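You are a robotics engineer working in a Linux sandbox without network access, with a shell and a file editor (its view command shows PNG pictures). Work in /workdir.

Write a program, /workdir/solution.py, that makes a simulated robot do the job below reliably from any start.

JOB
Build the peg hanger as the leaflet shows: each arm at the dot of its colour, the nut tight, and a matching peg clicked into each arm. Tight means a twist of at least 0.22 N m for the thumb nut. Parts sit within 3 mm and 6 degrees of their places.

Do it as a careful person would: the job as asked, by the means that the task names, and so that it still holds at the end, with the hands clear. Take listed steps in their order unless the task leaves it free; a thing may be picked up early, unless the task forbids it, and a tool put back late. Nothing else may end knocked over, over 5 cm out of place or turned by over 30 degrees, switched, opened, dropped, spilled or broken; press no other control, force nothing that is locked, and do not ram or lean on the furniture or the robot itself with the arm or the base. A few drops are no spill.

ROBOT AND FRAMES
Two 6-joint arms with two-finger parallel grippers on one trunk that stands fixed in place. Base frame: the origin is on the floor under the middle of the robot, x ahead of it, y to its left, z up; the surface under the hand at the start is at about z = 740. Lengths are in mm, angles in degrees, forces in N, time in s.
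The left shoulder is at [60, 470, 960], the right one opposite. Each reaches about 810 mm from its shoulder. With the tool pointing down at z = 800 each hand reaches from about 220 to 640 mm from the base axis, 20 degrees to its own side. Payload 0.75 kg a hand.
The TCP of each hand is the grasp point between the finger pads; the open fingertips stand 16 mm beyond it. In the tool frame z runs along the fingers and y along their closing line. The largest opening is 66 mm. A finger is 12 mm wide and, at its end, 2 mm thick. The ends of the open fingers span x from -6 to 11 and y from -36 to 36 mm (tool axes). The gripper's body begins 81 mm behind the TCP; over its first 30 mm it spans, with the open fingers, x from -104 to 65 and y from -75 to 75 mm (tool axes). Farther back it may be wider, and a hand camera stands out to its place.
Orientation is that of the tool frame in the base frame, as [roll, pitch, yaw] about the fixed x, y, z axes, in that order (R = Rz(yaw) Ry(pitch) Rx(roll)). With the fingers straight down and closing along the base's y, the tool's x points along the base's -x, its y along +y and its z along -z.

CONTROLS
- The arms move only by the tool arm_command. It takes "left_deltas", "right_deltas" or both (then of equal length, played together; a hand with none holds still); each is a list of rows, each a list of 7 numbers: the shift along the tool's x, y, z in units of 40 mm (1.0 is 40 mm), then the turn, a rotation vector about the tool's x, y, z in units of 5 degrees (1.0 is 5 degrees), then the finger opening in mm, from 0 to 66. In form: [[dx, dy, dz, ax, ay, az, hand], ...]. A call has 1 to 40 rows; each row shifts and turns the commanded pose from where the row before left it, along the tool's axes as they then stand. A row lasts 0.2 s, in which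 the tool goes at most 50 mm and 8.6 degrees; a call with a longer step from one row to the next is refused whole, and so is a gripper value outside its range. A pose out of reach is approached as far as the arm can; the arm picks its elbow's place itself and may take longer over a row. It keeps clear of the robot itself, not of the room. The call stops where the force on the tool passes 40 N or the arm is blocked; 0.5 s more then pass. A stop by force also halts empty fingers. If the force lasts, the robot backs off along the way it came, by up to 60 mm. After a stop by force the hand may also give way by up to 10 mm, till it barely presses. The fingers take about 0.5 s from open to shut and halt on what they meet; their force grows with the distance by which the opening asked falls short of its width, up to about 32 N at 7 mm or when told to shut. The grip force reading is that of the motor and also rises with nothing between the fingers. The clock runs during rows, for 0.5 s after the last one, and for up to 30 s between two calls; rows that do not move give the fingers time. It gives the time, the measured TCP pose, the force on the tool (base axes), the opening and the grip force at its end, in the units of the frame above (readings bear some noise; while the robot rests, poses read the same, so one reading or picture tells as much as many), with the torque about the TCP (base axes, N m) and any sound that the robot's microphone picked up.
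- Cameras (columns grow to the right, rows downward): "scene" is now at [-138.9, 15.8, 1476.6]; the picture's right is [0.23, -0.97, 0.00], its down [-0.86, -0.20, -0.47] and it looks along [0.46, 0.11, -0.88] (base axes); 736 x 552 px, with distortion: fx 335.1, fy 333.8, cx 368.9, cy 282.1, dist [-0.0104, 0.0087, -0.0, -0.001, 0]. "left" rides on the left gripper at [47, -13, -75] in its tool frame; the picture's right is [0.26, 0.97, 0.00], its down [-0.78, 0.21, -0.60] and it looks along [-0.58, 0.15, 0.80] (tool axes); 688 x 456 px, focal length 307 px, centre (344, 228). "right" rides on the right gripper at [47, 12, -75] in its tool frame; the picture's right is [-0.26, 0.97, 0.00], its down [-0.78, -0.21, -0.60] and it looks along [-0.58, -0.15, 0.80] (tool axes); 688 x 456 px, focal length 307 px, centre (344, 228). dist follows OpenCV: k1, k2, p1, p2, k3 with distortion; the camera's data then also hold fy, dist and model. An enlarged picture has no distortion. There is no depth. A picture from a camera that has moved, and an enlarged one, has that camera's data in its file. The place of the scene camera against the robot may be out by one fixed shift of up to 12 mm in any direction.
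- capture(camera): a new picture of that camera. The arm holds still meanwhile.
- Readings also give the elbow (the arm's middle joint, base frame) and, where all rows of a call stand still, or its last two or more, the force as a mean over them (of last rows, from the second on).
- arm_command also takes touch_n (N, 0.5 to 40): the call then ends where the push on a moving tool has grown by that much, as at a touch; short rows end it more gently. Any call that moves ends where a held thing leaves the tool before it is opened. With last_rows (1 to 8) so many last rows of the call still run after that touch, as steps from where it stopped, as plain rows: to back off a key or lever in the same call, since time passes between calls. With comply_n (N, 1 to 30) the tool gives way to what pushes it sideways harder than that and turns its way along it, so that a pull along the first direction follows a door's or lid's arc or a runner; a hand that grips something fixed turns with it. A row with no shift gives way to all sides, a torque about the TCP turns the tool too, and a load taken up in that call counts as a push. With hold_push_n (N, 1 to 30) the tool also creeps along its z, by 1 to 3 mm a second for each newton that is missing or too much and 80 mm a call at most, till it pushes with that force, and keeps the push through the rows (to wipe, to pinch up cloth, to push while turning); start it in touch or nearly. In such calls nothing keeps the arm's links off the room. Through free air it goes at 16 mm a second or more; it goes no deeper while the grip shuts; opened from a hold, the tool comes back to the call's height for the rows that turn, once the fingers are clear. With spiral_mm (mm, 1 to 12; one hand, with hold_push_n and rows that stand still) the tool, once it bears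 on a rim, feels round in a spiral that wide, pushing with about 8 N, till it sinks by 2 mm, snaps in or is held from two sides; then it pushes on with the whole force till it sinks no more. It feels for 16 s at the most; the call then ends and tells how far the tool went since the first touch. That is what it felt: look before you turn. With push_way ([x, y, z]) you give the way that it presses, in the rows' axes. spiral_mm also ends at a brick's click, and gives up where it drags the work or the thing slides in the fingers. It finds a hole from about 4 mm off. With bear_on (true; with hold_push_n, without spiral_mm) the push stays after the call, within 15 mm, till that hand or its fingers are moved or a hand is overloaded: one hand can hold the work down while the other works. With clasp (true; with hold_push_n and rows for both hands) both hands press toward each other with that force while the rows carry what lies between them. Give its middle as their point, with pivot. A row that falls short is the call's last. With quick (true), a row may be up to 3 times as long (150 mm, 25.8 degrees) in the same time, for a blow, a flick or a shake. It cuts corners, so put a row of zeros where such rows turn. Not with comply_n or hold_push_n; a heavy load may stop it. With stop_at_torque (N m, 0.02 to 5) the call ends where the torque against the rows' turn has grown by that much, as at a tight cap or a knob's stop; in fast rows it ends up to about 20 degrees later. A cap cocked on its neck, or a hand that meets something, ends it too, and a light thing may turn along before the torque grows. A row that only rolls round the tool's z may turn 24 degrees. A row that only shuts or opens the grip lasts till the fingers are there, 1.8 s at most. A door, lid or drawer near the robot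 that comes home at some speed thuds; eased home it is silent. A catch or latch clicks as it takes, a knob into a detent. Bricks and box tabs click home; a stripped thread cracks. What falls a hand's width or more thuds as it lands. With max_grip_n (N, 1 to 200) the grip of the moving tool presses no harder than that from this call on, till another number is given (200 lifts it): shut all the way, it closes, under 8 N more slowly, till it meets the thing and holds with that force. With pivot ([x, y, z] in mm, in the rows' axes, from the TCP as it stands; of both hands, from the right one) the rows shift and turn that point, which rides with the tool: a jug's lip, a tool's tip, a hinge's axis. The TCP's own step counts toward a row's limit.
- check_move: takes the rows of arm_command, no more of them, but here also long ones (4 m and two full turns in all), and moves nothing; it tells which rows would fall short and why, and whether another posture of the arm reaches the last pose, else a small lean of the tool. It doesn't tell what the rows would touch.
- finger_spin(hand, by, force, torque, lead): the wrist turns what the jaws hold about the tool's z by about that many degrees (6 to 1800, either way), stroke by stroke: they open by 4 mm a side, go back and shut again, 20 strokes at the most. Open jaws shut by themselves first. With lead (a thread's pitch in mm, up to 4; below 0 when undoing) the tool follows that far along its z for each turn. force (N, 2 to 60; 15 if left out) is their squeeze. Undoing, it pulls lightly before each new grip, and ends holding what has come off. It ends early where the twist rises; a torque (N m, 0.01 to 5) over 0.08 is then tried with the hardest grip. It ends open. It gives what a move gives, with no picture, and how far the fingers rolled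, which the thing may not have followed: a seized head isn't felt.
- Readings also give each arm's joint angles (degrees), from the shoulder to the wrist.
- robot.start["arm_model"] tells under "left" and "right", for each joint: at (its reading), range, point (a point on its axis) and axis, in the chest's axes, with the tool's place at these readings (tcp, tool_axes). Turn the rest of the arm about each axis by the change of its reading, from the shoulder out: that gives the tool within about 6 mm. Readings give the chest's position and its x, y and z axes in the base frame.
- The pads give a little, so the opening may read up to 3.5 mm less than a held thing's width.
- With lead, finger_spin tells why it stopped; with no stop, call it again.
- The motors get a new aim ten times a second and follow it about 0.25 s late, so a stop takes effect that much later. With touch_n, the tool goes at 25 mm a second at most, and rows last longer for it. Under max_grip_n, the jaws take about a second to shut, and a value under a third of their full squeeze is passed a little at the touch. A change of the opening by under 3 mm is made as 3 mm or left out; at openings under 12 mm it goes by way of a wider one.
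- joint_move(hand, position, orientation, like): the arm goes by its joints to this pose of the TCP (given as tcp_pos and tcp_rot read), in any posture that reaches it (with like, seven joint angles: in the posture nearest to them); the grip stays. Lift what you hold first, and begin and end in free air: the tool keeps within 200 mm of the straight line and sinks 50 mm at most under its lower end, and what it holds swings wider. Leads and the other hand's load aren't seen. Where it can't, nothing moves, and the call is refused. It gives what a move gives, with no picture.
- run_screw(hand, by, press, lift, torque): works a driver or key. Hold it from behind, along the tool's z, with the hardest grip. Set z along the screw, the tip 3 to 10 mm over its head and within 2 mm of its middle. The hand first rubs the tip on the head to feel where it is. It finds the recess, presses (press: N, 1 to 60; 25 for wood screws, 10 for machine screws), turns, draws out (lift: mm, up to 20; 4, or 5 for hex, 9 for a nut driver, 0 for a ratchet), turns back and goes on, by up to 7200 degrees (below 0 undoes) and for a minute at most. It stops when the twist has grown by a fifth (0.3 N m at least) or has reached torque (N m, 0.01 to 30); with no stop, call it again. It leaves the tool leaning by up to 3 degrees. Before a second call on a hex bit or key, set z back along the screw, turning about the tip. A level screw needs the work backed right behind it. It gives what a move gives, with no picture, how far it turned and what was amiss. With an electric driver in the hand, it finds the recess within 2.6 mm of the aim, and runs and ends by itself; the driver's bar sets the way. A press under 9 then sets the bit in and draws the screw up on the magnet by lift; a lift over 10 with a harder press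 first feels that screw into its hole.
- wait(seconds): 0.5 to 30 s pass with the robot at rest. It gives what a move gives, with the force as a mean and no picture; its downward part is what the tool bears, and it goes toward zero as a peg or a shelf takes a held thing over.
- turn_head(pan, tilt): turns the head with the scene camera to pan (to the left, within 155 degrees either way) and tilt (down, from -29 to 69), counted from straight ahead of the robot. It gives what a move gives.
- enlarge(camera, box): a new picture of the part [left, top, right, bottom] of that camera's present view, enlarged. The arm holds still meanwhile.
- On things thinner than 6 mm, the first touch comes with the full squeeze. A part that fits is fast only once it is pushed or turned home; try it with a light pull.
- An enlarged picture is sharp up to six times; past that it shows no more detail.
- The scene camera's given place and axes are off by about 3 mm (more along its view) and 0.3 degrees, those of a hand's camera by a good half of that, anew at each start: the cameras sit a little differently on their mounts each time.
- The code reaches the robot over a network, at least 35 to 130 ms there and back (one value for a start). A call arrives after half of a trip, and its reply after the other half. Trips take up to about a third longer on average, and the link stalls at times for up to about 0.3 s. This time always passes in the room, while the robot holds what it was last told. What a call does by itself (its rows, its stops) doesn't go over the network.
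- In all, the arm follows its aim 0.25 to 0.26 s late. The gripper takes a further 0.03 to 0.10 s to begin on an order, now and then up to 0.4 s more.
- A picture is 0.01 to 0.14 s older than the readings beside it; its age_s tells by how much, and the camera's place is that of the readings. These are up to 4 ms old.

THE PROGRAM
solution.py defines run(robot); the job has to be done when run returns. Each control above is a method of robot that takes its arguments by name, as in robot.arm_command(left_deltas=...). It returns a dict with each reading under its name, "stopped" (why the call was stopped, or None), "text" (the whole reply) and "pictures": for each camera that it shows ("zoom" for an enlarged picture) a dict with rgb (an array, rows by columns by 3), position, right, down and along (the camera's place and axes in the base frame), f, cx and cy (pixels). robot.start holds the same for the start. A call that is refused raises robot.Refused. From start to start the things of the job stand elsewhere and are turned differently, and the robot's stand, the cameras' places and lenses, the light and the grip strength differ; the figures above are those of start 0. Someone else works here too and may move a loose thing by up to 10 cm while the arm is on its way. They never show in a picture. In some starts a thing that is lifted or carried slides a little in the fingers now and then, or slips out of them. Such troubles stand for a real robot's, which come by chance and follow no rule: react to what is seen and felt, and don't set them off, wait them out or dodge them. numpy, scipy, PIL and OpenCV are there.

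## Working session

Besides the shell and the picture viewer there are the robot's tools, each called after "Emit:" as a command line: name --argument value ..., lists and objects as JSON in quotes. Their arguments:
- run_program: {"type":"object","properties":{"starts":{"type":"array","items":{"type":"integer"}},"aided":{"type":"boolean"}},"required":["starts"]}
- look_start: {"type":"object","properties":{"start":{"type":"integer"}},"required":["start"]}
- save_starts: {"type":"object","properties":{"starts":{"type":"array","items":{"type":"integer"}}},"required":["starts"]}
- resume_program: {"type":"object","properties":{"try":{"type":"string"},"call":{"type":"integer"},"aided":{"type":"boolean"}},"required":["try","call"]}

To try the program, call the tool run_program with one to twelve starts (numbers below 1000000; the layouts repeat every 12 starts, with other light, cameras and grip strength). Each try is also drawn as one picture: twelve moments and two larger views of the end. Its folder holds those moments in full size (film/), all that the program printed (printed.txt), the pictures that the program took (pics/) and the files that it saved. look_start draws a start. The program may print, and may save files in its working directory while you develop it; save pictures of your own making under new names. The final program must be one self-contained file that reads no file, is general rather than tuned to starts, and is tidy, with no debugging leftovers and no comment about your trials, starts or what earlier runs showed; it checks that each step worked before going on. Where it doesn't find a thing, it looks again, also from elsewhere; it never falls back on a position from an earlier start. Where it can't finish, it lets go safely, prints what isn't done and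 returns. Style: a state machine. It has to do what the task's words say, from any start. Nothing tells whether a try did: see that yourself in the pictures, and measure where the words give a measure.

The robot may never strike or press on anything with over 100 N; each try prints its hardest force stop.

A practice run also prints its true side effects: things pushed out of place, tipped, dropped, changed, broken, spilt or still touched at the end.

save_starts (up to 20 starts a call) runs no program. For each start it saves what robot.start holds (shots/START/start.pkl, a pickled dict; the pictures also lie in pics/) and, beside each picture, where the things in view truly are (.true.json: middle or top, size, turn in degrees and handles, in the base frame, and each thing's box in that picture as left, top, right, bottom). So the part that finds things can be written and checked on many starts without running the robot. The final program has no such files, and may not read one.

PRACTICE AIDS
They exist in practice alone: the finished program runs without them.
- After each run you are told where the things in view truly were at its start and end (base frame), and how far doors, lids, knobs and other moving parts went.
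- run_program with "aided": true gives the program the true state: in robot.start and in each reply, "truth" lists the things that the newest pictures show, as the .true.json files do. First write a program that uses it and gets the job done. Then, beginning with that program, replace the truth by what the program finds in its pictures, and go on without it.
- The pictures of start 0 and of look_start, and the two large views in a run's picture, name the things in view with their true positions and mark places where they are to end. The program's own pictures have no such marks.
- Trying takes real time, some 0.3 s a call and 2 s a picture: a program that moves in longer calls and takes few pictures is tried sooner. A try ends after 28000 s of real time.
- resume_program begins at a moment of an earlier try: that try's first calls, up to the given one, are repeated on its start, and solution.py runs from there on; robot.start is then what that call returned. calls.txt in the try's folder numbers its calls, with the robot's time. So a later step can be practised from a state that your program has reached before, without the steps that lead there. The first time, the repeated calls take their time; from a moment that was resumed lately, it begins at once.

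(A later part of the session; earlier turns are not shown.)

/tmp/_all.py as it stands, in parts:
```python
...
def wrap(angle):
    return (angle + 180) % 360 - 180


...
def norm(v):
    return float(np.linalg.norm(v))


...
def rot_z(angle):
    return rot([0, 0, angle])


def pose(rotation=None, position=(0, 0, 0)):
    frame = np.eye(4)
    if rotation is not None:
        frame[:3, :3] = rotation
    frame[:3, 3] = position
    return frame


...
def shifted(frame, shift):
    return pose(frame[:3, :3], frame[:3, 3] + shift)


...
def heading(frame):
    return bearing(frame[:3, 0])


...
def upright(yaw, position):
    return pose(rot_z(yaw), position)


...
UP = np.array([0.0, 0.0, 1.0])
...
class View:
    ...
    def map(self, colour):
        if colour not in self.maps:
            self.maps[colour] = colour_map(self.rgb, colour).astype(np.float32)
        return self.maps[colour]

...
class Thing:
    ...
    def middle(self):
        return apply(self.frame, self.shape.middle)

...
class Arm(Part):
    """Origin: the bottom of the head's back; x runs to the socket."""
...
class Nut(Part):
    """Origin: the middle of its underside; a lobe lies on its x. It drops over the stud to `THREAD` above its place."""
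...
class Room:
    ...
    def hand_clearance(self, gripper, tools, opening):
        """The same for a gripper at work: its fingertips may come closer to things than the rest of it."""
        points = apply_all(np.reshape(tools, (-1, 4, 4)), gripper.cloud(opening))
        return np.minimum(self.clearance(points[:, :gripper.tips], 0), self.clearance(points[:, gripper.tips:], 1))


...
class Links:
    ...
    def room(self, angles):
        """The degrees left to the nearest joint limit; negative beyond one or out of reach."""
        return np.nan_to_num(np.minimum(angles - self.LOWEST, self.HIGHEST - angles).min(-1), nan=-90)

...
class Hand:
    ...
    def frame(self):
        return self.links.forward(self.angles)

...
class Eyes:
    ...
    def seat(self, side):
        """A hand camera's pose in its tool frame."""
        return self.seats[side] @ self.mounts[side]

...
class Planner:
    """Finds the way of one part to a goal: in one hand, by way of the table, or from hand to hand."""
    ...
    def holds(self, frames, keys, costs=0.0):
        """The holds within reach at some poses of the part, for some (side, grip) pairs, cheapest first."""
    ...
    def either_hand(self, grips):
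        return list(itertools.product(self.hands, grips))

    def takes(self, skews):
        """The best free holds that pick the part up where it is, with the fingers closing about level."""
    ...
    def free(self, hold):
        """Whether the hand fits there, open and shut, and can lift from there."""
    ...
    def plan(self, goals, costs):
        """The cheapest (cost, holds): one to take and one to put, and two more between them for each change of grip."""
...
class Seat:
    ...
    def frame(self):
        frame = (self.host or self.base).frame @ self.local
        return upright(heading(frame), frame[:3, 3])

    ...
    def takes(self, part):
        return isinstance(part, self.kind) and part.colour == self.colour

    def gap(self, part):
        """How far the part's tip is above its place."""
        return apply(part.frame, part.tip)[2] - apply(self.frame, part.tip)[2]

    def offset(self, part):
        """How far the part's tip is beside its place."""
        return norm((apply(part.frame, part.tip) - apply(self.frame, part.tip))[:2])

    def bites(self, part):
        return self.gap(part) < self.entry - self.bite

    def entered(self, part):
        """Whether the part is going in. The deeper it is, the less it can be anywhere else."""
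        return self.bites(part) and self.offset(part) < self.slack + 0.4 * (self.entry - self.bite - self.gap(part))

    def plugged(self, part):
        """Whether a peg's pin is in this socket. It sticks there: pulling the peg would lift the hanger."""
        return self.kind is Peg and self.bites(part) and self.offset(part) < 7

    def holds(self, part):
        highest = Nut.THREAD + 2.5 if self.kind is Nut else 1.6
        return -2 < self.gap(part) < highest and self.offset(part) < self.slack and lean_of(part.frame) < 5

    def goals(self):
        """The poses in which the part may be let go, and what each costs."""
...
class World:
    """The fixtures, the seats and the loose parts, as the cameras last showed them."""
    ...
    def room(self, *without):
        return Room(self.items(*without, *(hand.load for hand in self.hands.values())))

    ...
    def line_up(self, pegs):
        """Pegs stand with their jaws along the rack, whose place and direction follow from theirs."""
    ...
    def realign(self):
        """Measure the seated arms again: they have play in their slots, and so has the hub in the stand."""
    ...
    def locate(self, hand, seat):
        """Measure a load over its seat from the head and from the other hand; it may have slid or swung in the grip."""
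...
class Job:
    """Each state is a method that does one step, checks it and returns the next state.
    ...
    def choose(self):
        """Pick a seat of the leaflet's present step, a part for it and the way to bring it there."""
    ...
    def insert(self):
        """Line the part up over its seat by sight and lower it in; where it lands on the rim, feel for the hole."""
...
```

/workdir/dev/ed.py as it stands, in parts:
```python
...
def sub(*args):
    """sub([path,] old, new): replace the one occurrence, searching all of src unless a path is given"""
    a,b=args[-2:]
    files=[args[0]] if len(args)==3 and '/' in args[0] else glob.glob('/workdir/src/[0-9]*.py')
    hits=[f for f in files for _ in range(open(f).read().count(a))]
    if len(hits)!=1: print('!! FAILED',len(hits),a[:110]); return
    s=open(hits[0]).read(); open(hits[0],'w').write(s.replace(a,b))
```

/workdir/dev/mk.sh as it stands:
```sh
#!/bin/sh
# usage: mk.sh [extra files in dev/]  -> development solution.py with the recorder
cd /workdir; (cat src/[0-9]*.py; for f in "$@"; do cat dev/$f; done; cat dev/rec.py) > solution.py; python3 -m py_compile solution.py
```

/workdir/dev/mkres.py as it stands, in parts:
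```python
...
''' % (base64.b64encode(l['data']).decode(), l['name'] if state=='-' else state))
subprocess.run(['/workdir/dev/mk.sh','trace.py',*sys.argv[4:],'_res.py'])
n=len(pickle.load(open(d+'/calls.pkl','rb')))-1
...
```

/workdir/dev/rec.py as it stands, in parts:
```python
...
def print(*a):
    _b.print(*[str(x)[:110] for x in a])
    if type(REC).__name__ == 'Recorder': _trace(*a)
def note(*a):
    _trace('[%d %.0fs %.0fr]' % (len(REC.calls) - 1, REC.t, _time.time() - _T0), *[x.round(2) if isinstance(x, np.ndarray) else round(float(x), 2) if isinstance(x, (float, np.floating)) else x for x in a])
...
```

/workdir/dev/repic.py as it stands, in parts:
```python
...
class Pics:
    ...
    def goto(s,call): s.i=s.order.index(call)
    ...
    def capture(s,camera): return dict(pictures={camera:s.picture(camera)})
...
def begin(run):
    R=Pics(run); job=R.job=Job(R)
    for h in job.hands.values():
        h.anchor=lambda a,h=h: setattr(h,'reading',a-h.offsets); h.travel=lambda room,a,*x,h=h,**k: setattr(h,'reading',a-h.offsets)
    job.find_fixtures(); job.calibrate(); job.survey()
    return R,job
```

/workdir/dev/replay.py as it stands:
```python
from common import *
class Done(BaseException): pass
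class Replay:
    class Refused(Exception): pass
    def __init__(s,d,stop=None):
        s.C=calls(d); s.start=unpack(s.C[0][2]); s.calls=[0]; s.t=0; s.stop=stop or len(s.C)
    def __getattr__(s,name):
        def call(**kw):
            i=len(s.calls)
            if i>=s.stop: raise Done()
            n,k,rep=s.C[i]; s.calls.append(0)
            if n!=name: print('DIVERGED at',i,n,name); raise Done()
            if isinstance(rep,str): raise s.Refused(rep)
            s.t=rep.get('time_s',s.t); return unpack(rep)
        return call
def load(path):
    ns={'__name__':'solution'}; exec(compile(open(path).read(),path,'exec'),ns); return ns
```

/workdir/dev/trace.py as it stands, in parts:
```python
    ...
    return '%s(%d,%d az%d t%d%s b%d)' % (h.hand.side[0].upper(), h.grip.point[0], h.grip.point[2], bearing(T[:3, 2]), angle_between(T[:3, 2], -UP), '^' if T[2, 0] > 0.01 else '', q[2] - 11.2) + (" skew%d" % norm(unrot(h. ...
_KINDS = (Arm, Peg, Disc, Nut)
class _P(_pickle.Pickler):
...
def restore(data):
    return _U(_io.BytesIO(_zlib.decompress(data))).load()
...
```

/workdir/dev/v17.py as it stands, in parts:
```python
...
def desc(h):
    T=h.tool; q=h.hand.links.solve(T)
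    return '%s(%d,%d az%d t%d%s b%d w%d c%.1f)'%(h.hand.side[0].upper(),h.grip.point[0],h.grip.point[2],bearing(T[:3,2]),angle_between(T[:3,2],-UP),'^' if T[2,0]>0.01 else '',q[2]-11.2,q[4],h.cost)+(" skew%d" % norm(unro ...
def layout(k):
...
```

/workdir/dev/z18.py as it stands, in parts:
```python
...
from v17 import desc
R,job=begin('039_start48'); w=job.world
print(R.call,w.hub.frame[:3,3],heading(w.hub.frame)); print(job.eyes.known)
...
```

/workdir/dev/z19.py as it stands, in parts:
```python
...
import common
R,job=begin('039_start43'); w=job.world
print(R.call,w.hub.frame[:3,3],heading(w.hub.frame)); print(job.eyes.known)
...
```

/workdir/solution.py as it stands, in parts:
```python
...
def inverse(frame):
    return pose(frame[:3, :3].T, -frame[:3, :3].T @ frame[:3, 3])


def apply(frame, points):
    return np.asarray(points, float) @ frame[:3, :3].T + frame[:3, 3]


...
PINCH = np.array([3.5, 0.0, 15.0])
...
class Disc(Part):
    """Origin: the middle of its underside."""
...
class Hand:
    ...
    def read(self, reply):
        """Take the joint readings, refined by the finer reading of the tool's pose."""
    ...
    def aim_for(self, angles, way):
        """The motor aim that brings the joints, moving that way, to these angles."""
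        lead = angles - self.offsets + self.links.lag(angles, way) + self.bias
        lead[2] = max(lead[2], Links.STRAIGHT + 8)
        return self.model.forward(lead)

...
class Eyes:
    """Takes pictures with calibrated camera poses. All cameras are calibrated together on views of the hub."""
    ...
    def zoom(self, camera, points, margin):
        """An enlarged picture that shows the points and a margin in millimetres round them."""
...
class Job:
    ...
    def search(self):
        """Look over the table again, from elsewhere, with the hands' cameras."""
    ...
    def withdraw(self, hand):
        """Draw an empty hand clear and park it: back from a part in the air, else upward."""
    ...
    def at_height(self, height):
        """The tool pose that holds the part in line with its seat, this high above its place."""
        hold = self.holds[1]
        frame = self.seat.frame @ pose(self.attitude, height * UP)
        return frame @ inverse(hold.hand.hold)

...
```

```bash
cd /workdir/dev && cat v17.py | head -40; cat common.py | head -30; cat > z20.py <<'EOF'
from repic import *
from v17 import desc
R,job=begin('039_start48'); w=job.world
for s in w.seats:
    if s.kind is not Peg:
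        s.part=next(p for p in w.loose if s.takes(p)); w.loose.remove(s.part); s.part.frame=s.frame; s.done=True
job.tight=True
for h,(x,y) in ((0,(640,-181)),(-90,(584,-189)),(180,(571,-94))):
    s=min([s for s in w.seats if s.kind is Peg],key=lambda s:abs(wrap(heading(s.frame)-h)))
    s.part=min(w.loose,key=lambda p:norm(p.middle[:2]-(x,y))); w.loose.remove(s.part); s.part.frame=s.frame; s.done=True
def report():
    p=[p for p in w.loose if p.colour=='red'][0]; P=Planner(job.hands,w.room(p),p)
    grips=[g for g in p.grips]
    hs=P.holds([p.frame],P.either_hand(grips))
    out=[]
    for h in hs:
        c=min(P.room.hand_clearance(h.hand.gripper,h.tool,o)[0] for o in (h.opening,h.grip.width))
        if c>-25 and h.hand.side=='right': out.append((desc(h),round(float(c),1),P.free(h)))
    for o in out: print(o)
    print([desc(h) for h in P.takes(P.SKEWS[::7]).values()])
report()
R.goto(579); w.realign(); print([(round(heading(s.frame)),s.frame[:2,3].round(1)) for s in w.seats if s.kind is Peg]); print(w.hub.frame[:3,3])
report()
EOF
python3 z20.py
```

```text
import time
from common import *
from replay import Replay
def desc(h):
    T=h.tool; q=h.hand.links.solve(T)
    return '%s(%d,%d az%d t%d%s b%d w%d c%.1f)'%(h.hand.side[0].upper(),h.grip.point[0],h.grip.point[2],bearing(T[:3,2]),angle_between(T[:3,2],-UP),'^' if T[2,0]>0.01 else '',q[2]-11.2,q[4],h.cost)+(" skew%d" % norm(unrot(h.approach.frame[:3, :3] @ h.grip.frame[:3, :3].T)) if h.approach is not h.grip else "")
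def layout(k):
    fn=f'/tmp/lay{k}.pkl'; d=f'/workdir/runs/010_start{k}'; C=calls(d); s=callview(C,4); v=callview(C,5); R=Replay(d)
    hands={x:Hand(R,x) for x in('left','right')}
    HUB,cols=find_hub(v); sh=hub_shape(cols); HUB=fit_shape([(v,[])],sh,HUB,[15,15,.1,.3,.3,5]).frame
    stand=(stand_shape(),HUB); leaf=find_leaflet(s,HUB,[stand])
    ground=lambda v,px: HUB_TOP+STAND_FLOOR if norm((v.on_plane(px,815)-HUB[:3,3])[:2])<105 else TABLE
    truth=[x for i in (6,7) for x in C[i][2]['truth']]; found=[]
    if os.path.exists(fn): found=[globals()[n](c,F) for n,c,F in pickle.load(open(fn,'rb'))]
    else:
        for i in (6,7):
            found+=find_parts(callview(C,i),ground,[stand,(sh,HUB)],[p.item for p in found]+[(Shape([lathe([(46,-18),(46,0)])]),HUB),leaf],0.4)
        pickle.dump([(type(p).__name__,p.colour,p.frame) for p in found],open(fn,'wb'))
    off=np.median([min((np.array(x['centre'])-p.middle for x in truth),key=norm) for p in found],0)*[1,1,0]
    HUB=upright(heading(HUB),HUB[:3,3]+off); stand=(stand[0],HUB)
    yaw=[x['yaw'] for x in truth if 'peg' in x['name']][0]
    for p in found:
        p.frame=shifted(p.frame,off)
        if isinstance(p,Peg): p.frame=upright(yaw,[*p.frame[:2,3],760])
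    return hands,Thing(sh,HUB),cols,[World.PLATFORM.item,stand,(sh,HUB),leaf],found
if __name__=='__main__':
  for k in map(int,sys.argv[2:]):
    hands,hub,cols,fix,found=layout(k); worst=float(sys.argv[1])
    print('layout',k%12,hub.frame[:2,3].round(),len(found)); T=time.time()
    for seat in seats_on(hub,cols):
        t=time.time(); plans=[]
        for p in [p for p in found if type(p) is seat.kind and p.colour==seat.colour and not hasattr(p,'used')]:
            room=Room(fix+[o.item for o in found if o is not p])
            plans.append((*Planner(hands,room,p).plan(*seat.goals()),p))
        c,h,p=min(plans,key=lambda x:x[0]); p.used=1; at=p.middle[:2].round(); p.frame=seat.frame; seat.part=p
        if c>worst: print('  %-10s %4d %.1f %.1fs'%(p.name,heading(seat.frame),c,time.time()-t),at,' '.join(map(desc,h or [])), ('yaw%d'%wrap(heading(h[-1].frame)-heading(seat.frame))) if h and seat.kind is Peg else '')
    print('  time',round(time.time()-T))
import glob, pickle, os, sys, json
_src = ''.join(open(f).read() for f in sorted(glob.glob('/workdir/src/[0-9]*.py')))
open('/tmp/_all.py','w').write(_src)
exec(compile(_src, '/tmp/_all.py', 'exec'))
np.set_printoptions(precision=2, suppress=True, linewidth=170)
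def runlog(n):
    d = glob.glob('/workdir/runs/%03d_*'%n)[0] if isinstance(n,int) else n
    return d, pickle.load(open(d+'/log.pkl','rb'))
def getview(n, name):
    d, L = runlog(n)
    l = [l for l in L if l['kind']=='pic' and l['name']==name][0]
    v = View(dict(l['pic'], rgb=cv2.imread(f'{d}/{name}.png')[:,:,::-1].copy())); v.log = l
    return v
def overlay(view, items, blockers=(), s=1, edges=False):
    im = cv2.resize(view.rgb.astype(np.uint8)[:,:,::-1].copy(), None, fx=s, fy=s, interpolation=cv2.INTER_CUBIC)
    for shape, frame in items:
        if edges or (not shape.colour and not shape.marks):
            E = np.vstack([so.edges for so in shape.solids]); eye = apply(inverse(frame), view.eye)
            sight = unit(eye-E[:,0]); ok = ~shape.hides(eye, E[:,0]+0.3*unit(E[:,2]+E[:,3]))
            ok &= (apply(frame,E[:,0])-view.eye)@view.frame[:3,2]>5
            for p in view.pixels(apply(frame,E[ok,0])):
                if np.abs(p).max()<5000: cv2.circle(im, tuple(int(x) for x in ((p+.5)*s-.5)*16), 12, (0,0,255), -1, cv2.LINE_AA, 4)
        for pts, px, n, _l, c in visible_outlines(view, shape, frame, blockers):
            for p in px: cv2.circle(im, tuple(int(x) for x in ((p+.5)*s-.5)*16), 14, (255,0,255), -1, cv2.LINE_AA, 4)
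    return im
def sheet(ims, cols, out='/workdir/m1.png', sc=1):
    h=max(i.shape[0] for i in ims); w=max(i.shape[1] for i in ims)
    W=np.zeros((h*((len(ims)+cols-1)//cols), w*cols,3),np.uint8)
    for k,i in enumerate(ims): W[(k//cols)*h:(k//cols)*h+i.shape[0],(k%cols)*w:(k%cols)*w+i.shape[1]]=i
    cv2.imwrite(out, cv2.resize(W,None,fx=sc,fy=sc,interpolation=cv2.INTER_AREA))
('R(0,41 az7 t38 b36 w42 c2.4)', 4.3, np.True_)
('R(0,20 az7 t38 b36 w40 c2.4)', -16.7, False)
('R(0,20 az7 t29 b20 w55 c7.1)', -11.4, False)
('R(0,41 az7 t29 b19 w57 c7.4)', 9.6, np.False_)
['R(0,41 az7 t38 b36 w42 c2.4)', 'R(0,50 az71 t45 b37 w45 c5.3) skew26', 'R(0,41 az21 t29 b28 w49 c5.5) skew14', 'R(0,50 az58 t38 b38 w41 c5.6) skew39', 'R(0,50 az58 t29 b21 w56 c9.6) skew39']
[(-2, array([640.7,  52.4])), (-90, array([526.3, -62.4])), (89, array([526.3, 170.9])), (180, array([407.4,  54.8])), (-46, array([606.4, -28.9])), (42, array([609.3, 134.6])), (-136, array([440.7, -27.8])), (134, array([442.4, 137.4]))]
[524.57  54.36 832.99]
('R(0,41 az7 t38 b36 w42 c2.4)', -7.4, False)
('R(0,20 az7 t29 b20 w55 c7.1)', -11.4, False)
('R(0,41 az7 t29 b19 w57 c7.4)', 9.6, np.False_)
['R(0,50 az71 t45 b37 w45 c5.3) skew26', 'R(0,41 az21 t29 b28 w49 c5.5) skew14', 'R(0,50 az58 t38 b38 w41 c5.6) skew39', 'R(0,50 az58 t29 b21 w56 c9.6) skew39']
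```

```bash
cd /workdir/dev && cat > z21.py <<'EOF'
"""peg planning under perturbation: z21.py LAYOUTS SEEDS shuffle"""
import time,io,contextlib
from common import *
from v17 import layout, desc
def trial(k,seed,shuffle):
    rng=np.random.default_rng(seed*100+k)
    hands,hub,cols,fix,found=layout(k+12)
    job=Job(hands['left'].robot)
    off=rng.normal(0,3,3)*[1,1,0]
    pegs=[p for p in found if isinstance(p,Peg)]
    if shuffle:
        fr=[p.frame for p in pegs]
        for p,i in zip(pegs,rng.permutation(len(pegs))): p.frame=fr[i]
        cols=list(np.roll(cols,2*rng.integers(2)))
    w=job.world=World(job.eyes,job.hands,shifted(hub.frame,off),cols,fix[3]); w.loose=found
    o2=rng.normal(0,1.5+2*shuffle,3)*[1,1,0]
    for p in found: p.frame=shifted(p.frame,off+o2+rng.normal(0,0.7,3)*[1,1,0])
    w.line_up(pegs)
    for s in w.seats:
        if s.kind is not Peg:
            s.part=next(p for p in w.loose if s.takes(p)); w.loose.remove(s.part); s.part.frame=s.frame; s.done=True
            if s.kind is Arm: s.part.frame=s.frame@pose(None,Arm.NECK)@upright(rng.normal(0,1.5),(0,0,0))@pose(None,-Arm.NECK)
    job.tight=True; out=[]; hs=0; worst=0
    for i in range(8):
        st=job.choose()
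        if st.__name__!='take':
            out.append('STRANDED %s %d %s'%(job.seat.name,heading(job.seat.frame),[p.middle[:2].round().tolist() for p in w.loose if job.seat.takes(p)])); break
        s=job.seat; hs+=len(job.holds)//2-1; c=max(h.cost for h in job.holds); worst=max(worst,c)
        if job.holds[0].approach is not job.holds[0].grip: out.append('skew '+desc(job.holds[0]))
        elif c>9: out.append('dear '+desc(max(job.holds,key=lambda h:h.cost)))
        s.part=job.part; w.loose.remove(s.part); s.part.frame=job.holds[-1].frame; s.done=True
    return hs,worst,out
a,b=map(int,sys.argv[2].split('-'))
for k in map(int,sys.argv[1].split(',')):
    res=[]
    for seed in range(a,b+1):
        with contextlib.redirect_stdout(io.StringIO()): res.append(trial(k,seed,int(sys.argv[3])))
    print(k,'handovers',[r[0] for r in res],'worst',[round(float(r[1]),1) for r in res],[o for r in res for o in r[2]],flush=True)
EOF
export OMP_NUM_THREADS=1 OPENBLAS_NUM_THREADS=1
time (python3 z21.py 0,1,2,3,4,5 1-6 0 > /tmp/a.txt & python3 z21.py 6,7,8,9,10,11 1-6 0 > /tmp/b.txt; wait); cat /tmp/a.txt /tmp/b.txt
```

```text
0 handovers [3, 3, 3, 3, 3, 3] worst [4.3, 4.2, 4.2, 4.2, 5.1, 4.2] []
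1 handovers [0, 1, 1, 1, 1, 1] worst [6.6, 5.1, 4.9, 4.9, 4.9, 4.9] []
2 handovers [0, 0, 0, 0, 0, 0] worst [5.9, 5.1, 4.9, 4.8, 5.0, 4.9] []
3 handovers [0, 0, 0, 0, 0, 0] worst [3.8, 3.8, 3.6, 3.8, 3.3, 3.6] []
4 handovers [0, 0, 0, 0, 0, 0] worst [5.0, 5.0, 4.9, 4.9, 4.8, 4.9] []
5 handovers [3, 3, 3, 3, 3, 3] worst [6.3, 6.2, 5.8, 6.4, 5.9, 5.5] []
6 handovers [0, 0, 0, 0, 0, 0] worst [3.6, 3.7, 3.4, 3.4, 3.6, 3.8] []
7 handovers [1, 0, 0, 0, 1, 0] worst [5.1, 4.9, 5.1, 5.0, 5.5, 4.9] []
8 handovers [3, 3, 3, 3, 3, 3] worst [6.4, 5.7, 5.6, 5.5, 5.9, 5.4] []
9 handovers [3, 2, 2, 2, 3, 1] worst [9.9, 8.2, 8.0, 8.5, 9.1, 8.0] ['dear L(0,50 az-52 t69 b21 w22 c9.9)', 'dear L(0,20 az-50 t75 b30 w19 c9.1)']
10 handovers [4, 2, 2, 2, 2, 2] worst [8.0, 8.3, 7.9, 8.4, 9.7, 9.2] ['dear R(0,41 az36 t61 b20 w19 c9.7)', 'dear R(0,41 az43 t83 b33 w17 c9.2)']
11 handovers [3, 2, 3, 3, 3, 4] worst [10.1, 7.1, 9.8, 9.5, 9.7, 9.4] ['dear L(0,20 az-36 t62 b20 w17 c10.1)', 'dear L(0,20 az-37 t62 b21 w17 c9.8)', 'dear L(0,20 az-36 t62 b22 w16 c9.5)', 'dear L(0,20 az-36 t62 b21 w17 c9.7)', 'dear R(0,50 az23 t75 b27 w17 c9.4)']
real	0m57.924s
user	1m50.268s
sys	0m2.383s
```

```bash
cd /workdir/dev && sed -i 's/shifted(hub.frame,off),cols/shifted(hub.frame,off)@upright(rng.normal(0,1.0),(0,0,0)),cols/' z21.py
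export OMP_NUM_THREADS=1 OPENBLAS_NUM_THREADS=1
time (python3 z21.py 0,1,2,3,4,5 1-8 0 > /tmp/a.txt & python3 z21.py 6,7,8,9,10,11 1-8 0 > /tmp/b.txt; wait); cat /tmp/a.txt /tmp/b.txt | sed -E "s/'dear [^']*',? ?//g"
time (python3 z21.py 0,1,2,3,4,5 1-8 1 > /tmp/a.txt & python3 z21.py 6,7,8,9,10,11 1-8 1 > /tmp/b.txt; wait); cat /tmp/a.txt /tmp/b.txt | sed -E "s/'dear [^']*',? ?//g"
```

```text
0 handovers [3, 3, 3, 3, 3, 3, 3, 3] worst [4.2, 4.2, 4.2, 4.4, 4.4, 4.2, 4.2, 4.2] []
1 handovers [0, 0, 0, 0, 0, 1, 0, 1] worst [6.7, 5.0, 4.9, 4.8, 4.9, 5.0, 4.9, 4.9] []
2 handovers [0, 0, 0, 1, 0, 1, 0, 1] worst [5.8, 5.0, 4.9, 4.9, 5.1, 4.9, 5.0, 4.9] []
3 handovers [0, 0, 0, 0, 0, 0, 0, 0] worst [3.7, 3.1, 3.8, 3.8, 3.4, 3.4, 3.4, 3.8] []
4 handovers [0, 1, 0, 1, 0, 1, 0, 1] worst [5.1, 5.0, 4.9, 4.9, 4.9, 4.8, 7.2, 4.9] []
5 handovers [3, 3, 3, 3, 3, 3, 3, 3] worst [6.4, 5.7, 5.8, 6.4, 6.0, 5.7, 5.6, 6.1] []
6 handovers [0, 0, 0, 0, 0, 0, 0, 0] worst [3.6, 3.9, 3.2, 3.5, 3.4, 4.0, 3.5, 3.5] []
7 handovers [1, 0, 0, 0, 0, 0, 0, 0] worst [5.1, 4.9, 5.1, 5.2, 5.5, 4.9, 4.9, 4.9] []
8 handovers [3, 3, 3, 3, 3, 3, 3, 3] worst [6.2, 5.6, 5.6, 5.9, 6.0, 5.4, 5.5, 5.5] []
9 handovers [4, 2, 2, 2, 1, 4, 2, 2] worst [8.1, 8.7, 8.2, 9.8, 8.0, 8.3, 8.3, 8.4] []
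10 handovers [2, 2, 2, 2, 4, 2, 2, 2] worst [9.3, 8.2, 9.4, 8.7, 7.8, 9.4, 8.9, 9.0] []
11 handovers [4, 1, 3, 2, 4, 3, 4, 2] worst [7.3, 7.4, 9.8, 7.3, 7.1, 10.1, 7.2, 6.8] []
0 handovers [1, 2, 2, 3, 2, 3, 3, 2] worst [7.7, 7.8, 7.8, 4.2, 8.5, 4.4, 4.2, 8.8] ['STRANDED red peg -179 [[626.0, -82.0]]', 'STRANDED yellow peg 134 [[624.0, -87.0]]']
1 handovers [0, 0, 1, 1, 0, 0, 0, 0] worst [7.0, 5.1, 4.9, 4.9, 4.9, 5.0, 4.9, 4.9] []
2 handovers [0, 0, 0, 0, 0, 0, 0, 0] worst [6.2, 5.3, 4.9, 4.9, 4.9, 4.9, 4.9, 4.9] []
3 handovers [0, 0, 0, 0, 0, 0, 0, 0] worst [3.5, 3.5, 3.4, 3.8, 3.6, 3.6, 3.8, 3.6] []
4 handovers [0, 1, 0, 0, 0, 0, 0, 0] worst [5.0, 5.0, 4.9, 5.0, 4.9, 5.0, 5.0, 4.9] []
5 handovers [3, 3, 3, 3, 3, 3, 3, 3] worst [5.9, 6.4, 5.7, 6.2, 6.0, 5.5, 6.2, 5.3] []
6 handovers [0, 0, 0, 0, 0, 0, 0, 0] worst [3.5, 3.5, 3.4, 3.5, 3.6, 3.7, 3.3, 4.0] []
7 handovers [0, 1, 0, 2, 0, 1, 0, 0] worst [4.9, 5.0, 5.1, 4.9, 5.6, 5.0, 7.1, 4.9] []
8 handovers [3, 3, 3, 3, 3, 3, 3, 3] worst [6.3, 5.7, 5.5, 5.7, 6.7, 5.9, 5.0, 5.3] []
9 handovers [2, 2, 2, 1, 2, 2, 1, 2] worst [10.5, 8.4, 7.9, 8.4, 8.3, 7.6, 6.9, 9.8] []
10 handovers [2, 2, 3, 3, 2, 2, 1, 3] worst [8.5, 7.0, 9.2, 10.1, 7.7, 8.7, 7.8, 7.2] []
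11 handovers [2, 2, 3, 3, 2, 2, 3, 3] worst [7.1, 7.7, 9.4, 9.2, 7.5, 8.9, 9.8, 10.0] []
real	1m23.200s
user	2m39.019s
sys	0m3.377s

real	1m17.682s
user	2m27.678s
sys	0m3.131s
```

```bash
cd /workdir && cat dev/ed.py && cat > /tmp/e1.py <<'EOF'
import sys; sys.path.insert(0,'/workdir/dev')
from ed import sub
sub('''for tilt in (10, 20, 30, 38, 46, 54, 62, 69, 76, 83, 90, 102, 114, 126, 138)]''',
    '''for tilt in (10, 20, 30, 34, 38, 46, 54, 62, 69, 76, 83, 90, 102, 114, 126, 138)]''')
sub('''    SKEWS = [(yaw, roll) for yaw in (0, 14, -14, 27, -27, 40, -40, 52, -52) for roll in (0, 8, -8, 16, -16, 24, -24)]
''','''    SKEWS = [(yaw, roll) for roll in (0, 8, -8, 16, -16, 24, -24) for yaw in (0, 14, -14, 27, -27, 40, -40, 52, -52)]
''')
sub('''        takes = self.takes(self.SKEWS[:None if part.toppled else 1])
''','''        takes = self.takes(self.SKEWS[:None if part.toppled else 1])
        if not takes and isinstance(part, Peg):
            takes = self.takes(self.SKEWS[:7])
''')
sub('''            plans = [(*Planner(self.hands, world.room(part), part, self.failed).plan(*self.seat.goals()), part)
                     for part in parts]
            _, holds, self.part = min(plans, key=lambda plan: plan[0], default=(0, None, None))
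''','''            plans = [(*Planner(self.hands, world.room(part), part, self.failed).plan(*self.seat.goals()), part)
                     for part in parts]
            _, holds, self.part = min(plans, key=lambda plan: plan[0] - world.urgency(plan[2]), default=(0, None, None))
''')
sub('''    def hand_bodies(self, view):
''','''    def urgency(self, part):
        """A peg near the stand is best taken early, before seated ones get in the hand's way."""
        return max(240 - norm((part.middle - self.stand.middle)[:2]), 0) / 12 * isinstance(part, Peg)

    def hand_bodies(self, view):
''')
sub('''        """Whether a peg's pin is in this socket. It sticks there: pulling the peg would lift the hanger."""
        return self.kind is Peg and self.bites(part) and self.offset(part) < 7
''','''        """Whether a pin is in this socket or a part well down the stud. A pull would then lift the whole hanger."""
        depth = self.bite if self.kind is Peg else 7
        return self.kind is not Arm and self.gap(part) < self.entry - depth and self.offset(part) < 7
''')
sub('''        """The poses in which the part may be let go, and what each costs."""
''','''        """The poses in which the part may be let go, and what each costs.

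        The disc slides the last of its way alone, since open fingers have hardly room to rise past it.
        """
''')
sub('''        frames = [self.frame @ upright(yaw, Nut.THREAD * (self.kind is Nut) * UP) for yaw in yaws]
''','''        frames = [self.frame @ upright(yaw, {Peg: 0, Nut: Nut.THREAD, Disc: 13}[self.kind] * UP) for yaw in yaws]
''')
sub('''            if seat.plugged(part):
                return self.click
            if seat.kind is Disc and seat.gap(part) < seat.entry / 2:
                return self.lower
            if seat.bites(part):
                self.world.locate(hand, seat)
            if seat.entered(part):
                return self.click if seat.kind is Peg else self.lower
''','''            if seat.bites(part) and not seat.plugged(part):
                self.world.locate(hand, seat)
            if seat.entered(part) or seat.plugged(part):
                return self.click if seat.kind is Peg else self.lower
''')
sub('''            self.holds = [hold, hold]
            return self.straighten if clicked else self.click
''','''            self.holds = [hold, hold]
            self.attitude, self.rest = rot_z(heading(part.frame) - heading(seat.frame)), Nut.THREAD * (seat.kind is Nut)
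            return self.straighten if clicked else self.click if seat.kind is Peg else self.lower
''')
EOF
python3 /tmp/e1.py && cd dev && export OMP_NUM_THREADS=1 OPENBLAS_NUM_THREADS=1 && (python3 z21.py 0,1,5,9 1-8 1 > /tmp/a.txt & python3 z21.py 0,8,10,11 1-8 0 > /tmp/b.txt; wait); cat /tmp/a.txt /tmp/b.txt | sed -E "s/'dear [^']*',? ?//g"; python3 z20.py | tail -5; sed -n 80,120p trace.py; cat rec.py | head -60
```

```text
import glob
def sub(*args):
    """sub([path,] old, new): replace the one occurrence, searching all of src unless a path is given"""
    a,b=args[-2:]
    files=[args[0]] if len(args)==3 and '/' in args[0] else glob.glob('/workdir/src/[0-9]*.py')
    hits=[f for f in files for _ in range(open(f).read().count(a))]
    if len(hits)!=1: print('!! FAILED',len(hits),a[:110]); return
    s=open(hits[0]).read(); open(hits[0],'w').write(s.replace(a,b))
0 handovers [2, 2, 2, 3, 3, 3, 3, 2] worst [7.7, 7.8, 7.8, 4.2, 4.0, 4.0, 4.0, 8.8] ['skew R(0,41 az21 t38 b44 w33 c3.1) skew14', 'skew R(0,41 az21 t38 b46 w31 c2.8) skew14']
1 handovers [0, 0, 1, 1, 0, 0, 0, 0] worst [7.0, 5.1, 4.9, 4.9, 4.9, 5.0, 4.9, 4.9] []
5 handovers [3, 3, 3, 3, 3, 3, 3, 3] worst [5.9, 6.4, 5.7, 6.2, 6.0, 5.5, 6.2, 5.3] []
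9 handovers [2, 2, 2, 1, 2, 2, 1, 2] worst [10.5, 8.4, 7.9, 8.4, 8.3, 7.6, 6.9, 9.8] []
0 handovers [3, 3, 3, 3, 3, 3, 3, 3] worst [4.0, 4.0, 4.0, 4.0, 4.1, 4.0, 4.0, 4.0] []
8 handovers [3, 3, 3, 3, 3, 3, 3, 3] worst [6.2, 5.6, 5.6, 5.9, 6.0, 5.4, 5.5, 5.5] []
10 handovers [2, 1, 2, 2, 4, 2, 2, 2] worst [9.3, 8.2, 9.4, 8.7, 7.8, 9.4, 8.9, 9.0] []
11 handovers [4, 1, 3, 2, 4, 3, 4, 2] worst [7.3, 7.4, 9.8, 7.3, 7.1, 10.1, 7.2, 6.8] []
('R(0,41 az7 t34 b29 w49 c3.6)', -3.9, False)
('R(0,20 az7 t34 b30 w47 c3.8)', -24.9, False)
('R(0,20 az7 t29 b20 w55 c7.1)', -11.4, False)
('R(0,41 az7 t29 b19 w57 c7.4)', 9.6, np.False_)
['R(0,41 az55 t29 b23 w54 c9.4) skew48', 'R(0,50 az59 t38 b37 w43 c10.0) skew38', 'R(0,50 az59 t34 b30 w49 c11.2) skew38']
            LOG.append(dict(kind='state', name=name, call=len(REC.calls) - 1, data=snapshot(self)))
        note('==', name, *([self.part.name, round(heading(self.seat.frame))] + [_desc(h) for h in self.holds] if name == 'take' else []))
        if STOP(self, name): return None
        return old(self)
    new.__name__ = name; setattr(Job, name, new)
for _n in 'find_fixtures calibrate survey choose take set_down hand_over insert lower click screw let_go check recover tighten search review straighten finish'.split():
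    if hasattr(Job, _n): _state(_n)

# ---- development recorder
import pickle as _pickle, time as _time
np.set_printoptions(precision=2, suppress=True, linewidth=200)
LOG = []; _T0 = _time.time()
class Recorder:
    def __init__(s, robot):
        s.r = robot; s.Refused = robot.Refused; s.start = robot.start; s.calls = [('start', {}, s.pack(robot.start))]; s.t = 0
    def pack(s, rep):
        rep = dict(rep)
        if rep.get('pictures'):
            rep['pictures'] = {k: dict(p, rgb=cv2.imencode('.png', np.ascontiguousarray(p['rgb']))[1]) for k, p in rep['pictures'].items()}
        return rep
    def __getattr__(s, name):
        def call(**kw):
            try: rep = getattr(s.r, name)(**kw)
            except s.r.Refused as e:
                s.calls.append((name, kw, 'REFUSED ' + str(e))); raise
            s.calls.append((name, kw, s.pack(rep))); s.t = rep.get('time_s', s.t)
            return rep
        return call
import builtins as _b
def _trace(*a):
    if type(REC).__name__ != 'Recorder': return _b.print(*a)
    with open('trace.txt', 'a') as f: _b.print(*a, file=f)
def print(*a):
    _b.print(*[str(x)[:110] for x in a])
    if type(REC).__name__ == 'Recorder': _trace(*a)
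def note(*a):
    _trace('[%d %.0fs %.0fr]' % (len(REC.calls) - 1, REC.t, _time.time() - _T0), *[x.round(2) if isinstance(x, np.ndarray) else round(float(x), 2) if isinstance(x, (float, np.floating)) else x for x in a])
_run = run
def run(robot):
    global REC
    if type(robot).__name__ in ('Replay', 'Fake'):
        REC = robot
        return _run(robot)
    REC = Recorder(robot); t0 = _time.time()
    try: _run(REC)
    finally:
        _pickle.dump(REC.calls, open('calls.pkl', 'wb')); _pickle.dump(LOG, open('log.pkl', 'wb'))
        print('real time', round(_time.time() - t0))
```

```bash
cd /workdir && cat > /tmp/e2.py <<'EOF'
import sys; sys.path.insert(0,'/workdir/dev')
from ed import sub
sub('''        """The poses in which the part may be let go, and what each costs.

        The disc slides the last of its way alone, since open fingers have hardly room to rise past it.
        """
''','''        """The poses in which the part may be let go, and what each costs."""
''')
sub('''        frames = [self.frame @ upright(yaw, {Peg: 0, Nut: Nut.THREAD, Disc: 13}[self.kind] * UP) for yaw in yaws]
''','''        frames = [self.frame @ upright(yaw, Nut.THREAD * (self.kind is Nut) * UP) for yaw in yaws]
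''')
sub('''        self.attitude, self.rest = goal[:3, :3], goal[2, 3]
''','''        self.attitude, self.rest = goal[:3, :3], goal[2, 3] + Disc.SLIDE * (seat.kind is Disc)
''')
sub('''self.at_height(self.rest), hand.width)[0] < -6:''','''self.at_height(goal[2, 3]), hand.width)[0] < -6:''')
sub('''    """Origin: the middle of its underside."""

    HEIGHT = 9.0
''','''    """Origin: the middle of its underside. It is left to `SLIDE` home, as open fingers can hardly rise past it."""

    HEIGHT, SLIDE = 9.0, 13.0
''')
EOF
python3 /tmp/e2.py; cd dev; cat > z22.py <<'EOF'
"""resume program for 039_start43 at call 358, with the state rebuilt from its pictures"""
from repic import *
import common, base64, subprocess
R,job=begin('039_start43'); w=job.world
for s in w.seats:
    if s.kind is Arm:
        s.part=next(p for p in w.loose if s.takes(p)); w.loose.remove(s.part); s.part.frame=s.frame; s.done=True
s=job.seat=[s for s in w.seats if s.kind is Disc][0]; job.part=next(p for p in w.loose if s.takes(p)); job.part.frame=s.frame
print([(p.name,p.middle.round()) for p in w.loose])
for h in job.hands.values(): del h.anchor, h.travel
src=open('trace.py').read(); g=common.__dict__; g['REC']=R; g['LOG']=[]; g['note']=lambda *a:None
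exec(src[src.index('_KINDS ='):src.index('STOP =')].replace('_pickle','pickle').replace('_io.','__import__("io").').replace('_zlib','__import__("zlib")'),g)
data=g['snapshot'](job)
open('_res.py','w').write('''
def run(robot):
    global STOP
    job = restore(_b64.b64decode(%r))
    for h in job.hands.values(): h.read(robot.start); h.adrift = True; h.aim = h.aim_for(h.angles, np.zeros(6))
    H = min(job.hands.values(), key=lambda h: h.frame[2, 3])
    note(H.side, 'pinch vs seat', apply(H.frame, PINCH) - job.seat.frame[:3, 3], 'in tool', apply(inverse(H.frame), job.seat.frame[:3, 3]), H.width, H.force, H.moment)
    for cam in Eyes.CAMERAS: job.eyes.zoom(cam, job.world.hub.corners, 30)
    job.eyes.capture(H.side)
    job.world.loose.remove(job.part); job.seat.part = job.part
    job.withdraw(H)
    STOP = lambda job, name: name == 'screw' or name == 'search'
    job.run(job.check)
''' % base64.b64encode(data).decode())
subprocess.run(['/workdir/dev/mk.sh','trace.py','_res.py'])
EOF
python3 z22.py; cd ..; python3 - <<'EOF'
import importlib.util,sys,re,base64
spec=importlib.util.spec_from_file_location('solution','/workdir/solution.py'); m=importlib.util.module_from_spec(spec); spec.loader.exec_module(m)
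class R: Refused=Exception
m.REC=R()
d=re.search(r"b64decode\('([^']*)'",open('/workdir/dev/_res.py').read()).group(1)
j=m.restore(base64.b64decode(d)); print(j.seat.name,j.hands['left'].offsets,j.world.hub.frame[:3,3], j.eyes.lenses['scene'].width)
EOF
```

```text
[('dark disc', array([521.,   1., 838.])), ('teal nut', array([ 418., -310.,  749.])), ('blue peg', array([ 481., -315.,  786.])), ('red peg', array([ 490., -268.,  786.])), ('yellow peg', array([ 500., -222.,  786.])), ('green peg', array([ 508., -173.,  786.])), ('yellow peg', array([ 536., -327.,  786.])), ('green peg', array([ 545., -279.,  786.])), ('blue peg', array([ 554., -232.,  786.])), ('red peg', array([ 562., -184.,  786.]))]
dark disc [ 0.66  0.13  0.17 -2.76  0.   -0.9 ] [520.66   1.18 833.01] 736
```

Emit:
resume_program --try "039_start43" --call 358

```text
start 43: the program ran to its end; ended at 476 s after 13 calls; force stops 0; side effects: none; picture: runs/041_start43/film.png
truly, at the start (base frame, mm): hanger arm middle [578.0, 228.0, 749.0], turned 180.0 degrees; hanger arm middle [394.0, 164.0, 749.0], turned -5.0 degrees; hanger arm middle [401.0, 406.0, 749.0], turned -138.0 degrees; hanger arm middle [623.0, 284.0, 749.0], turned 13.0 degrees; hanger arm middle [442.0, 283.0, 749.0], turned 3.0 degrees; hanger arm middle [587.0, 420.0, 749.0], turned -40.0 degrees; hanger arm middle [723.0, 195.0, 749.0], turned -5.0 degrees; hanger arm middle [443.0, 245.0, 749.0], turned -1.0 degrees; clamping disc middle [295.0, -51.0, 744.0], turned 170.0 degrees; swivel peg middle [489.0, -268.0, 785.0], turned -101.0 degrees; swivel peg middle [535.0, -327.0, 785.0], turned -101.0 degrees; swivel peg middle [508.0, -174.0, 785.0], turned -101.0 degrees; swivel peg middle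 [554.0, -232.0, 785.0], turned -101.0 degrees; swivel peg middle [563.0, -185.0, 785.0], turned -101.0 degrees; swivel peg middle [499.0, -221.0, 785.0], turned -101.0 degrees; swivel peg middle [544.0, -279.0, 785.0], turned -101.0 degrees
truly, at the end (base frame, mm): hanger arm middle [529.0, 76.0, 836.0], turned 85.0 degrees; hanger arm middle [474.0, 58.0, 835.0], turned 130.0 degrees; hanger arm middle [597.0, -5.0, 836.0], turned -5.0 degrees; hanger arm middle [466.0, -48.0, 835.0], turned -140.0 degrees; hanger arm middle [516.0, -74.0, 835.0], turned -95.0 degrees; hanger arm middle [571.0, -56.0, 836.0], turned -50.0 degrees; hanger arm middle [448.0, 7.0, 835.0], turned 175.0 degrees; hanger arm middle [580.0, 50.0, 836.0], turned 41.0 degrees; clamping disc middle [522.0, 0.0, 851.0], turned 175.0 degrees; swivel peg middle [489.0, -268.0, 785.0], turned -101.0 degrees; swivel peg middle [535.0, -327.0, 785.0], turned -101.0 degrees; swivel peg middle [508.0, -174.0, 785.0], turned -101.0 degrees; swivel peg middle [554.0, -232.0, 785.0], turned -101.0 degrees; swivel peg middle [563.0, -185.0, 785.0], turned -101.0 degrees; swivel peg middle [499.0, -221.0, 785.0], turned -101.0 degrees; swivel peg middle [544.0, -279.0, 785.0], turned -101.0 degrees
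Setback: the dark disc is not home
No dark disc is in sight and within reach.
real time 26
```

```bash
cd /workdir && cat runs/041_start43/trace.txt | cut -c1-200; ls runs/041_start43/pics runs/041_start43/film; python3 - <<'EOF'
import glob,cv2,numpy as np
fs=sorted(glob.glob('/workdir/runs/041_start43/pics/*.png'),key=lambda f:int(f.split('/')[-1].split('_')[0]))[-9:]
print(fs)
ims=[]
for f in fs[:6]:
    im=cv2.imread(f); im=cv2.resize(im,(600,round(im.shape[0]*600/im.shape[1]))); o=np.zeros((450,600,3),np.uint8); o[:im.shape[0]]=im[:450]; ims.append(o)
cv2.imwrite('/workdir/m1.png',np.vstack([np.hstack(ims[:3]),np.hstack(ims[3:])]))
EOF
```

```text
[0 0s 825r] left pinch vs seat [ 1.09  0.51 14.85] in tool [13.46 -0.7  26.06] 66.1 [-3.   3.1  5.6] [ 0.15 -0.06 -0.03]
[6 470s 837r]    follow 4 [ -1.11   0.23 -12.03   0.69   0.8   -0.09] bias [0. 0. 0. 0. 0. 0.]
[7 473s 842r]    follow 11 [ 0.23 -1.4  -5.22  0.72  0.4  -0.25] bias [-0.66 -0.45 -0.15  0.54  0.82  0.01]
[8 474s 844r] == check
[9 474s 845r]    fit s hub 40 0.0 0 [0. 0. 0. 0. 0. 0.]
[10 474s 846r]    fit l hub 40 0.0 0 [0. 0. 0. 0. 0. 0.]
[11 474s 847r]    fit r hub 40 0.0 0 [0. 0. 0. 0. 0. 0.]
[11 474s 847r]    fit s+l+r dark 192 0.09 47 [-1.61 -0.52  2.86  0.95  0.68 -1.67]
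[11 474s 847r]    fit s+l+r dark 192 0.09 47 [-1.61 -0.52  2.86  0.95  0.68 -1.67]
[11 474s 847r]    fit s+l+r dark 192 0.26 119 [-1.65 -0.63  3.38 -1.83  3.71 -0.33]
[11 474s 847r]    fit s+l+r dark 192 0.15 76 [-3.91  0.28 -2.26 -4.67  2.25 -7.04]
[11 474s 847r]    inspected False dark disc gap 8.38 off 1.77 turn [-1.83  3.71 -0.33]
Setback: the dark disc is not home
[11 474s 847r] == recover
[11 474s 847r] == survey
[13 474s 851r] == choose
No dark disc is in sight and within reach.
[13 474s 851r] == search
real time 26
runs/041_start43/film:
00_0s.png
01_24s.png
02_49s.png
03_75s.png
04_98s.png
05_125s.png
06_168s.png
07_208s.png
08_259s.png
09_321s.png
10_403s.png
11_476s.png

runs/041_start43/pics:
402_zoom.json
402_zoom.png
403_zoom.json
403_zoom.png
404_zoom.json
404_zoom.png
405_left.json
405_left.png
411_zoom.json
411_zoom.png
412_zoom.json
412_zoom.png
413_zoom.json
413_zoom.png
414_zoom.json
414_zoom.png
415_zoom.json
415_zoom.png
['/workdir/runs/041_start43/pics/402_zoom.png', '/workdir/runs/041_start43/pics/403_zoom.png', '/workdir/runs/041_start43/pics/404_zoom.png', '/workdir/runs/041_start43/pics/405_left.png', '/workdir/runs/041_start43/pics/411_zoom.png', '/workdir/runs/041_start43/pics/412_zoom.png', '/workdir/runs/041_start43/pics/413_zoom.png', '/workdir/runs/041_start43/pics/414_zoom.png', '/workdir/runs/041_start43/pics/415_zoom.png']
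```

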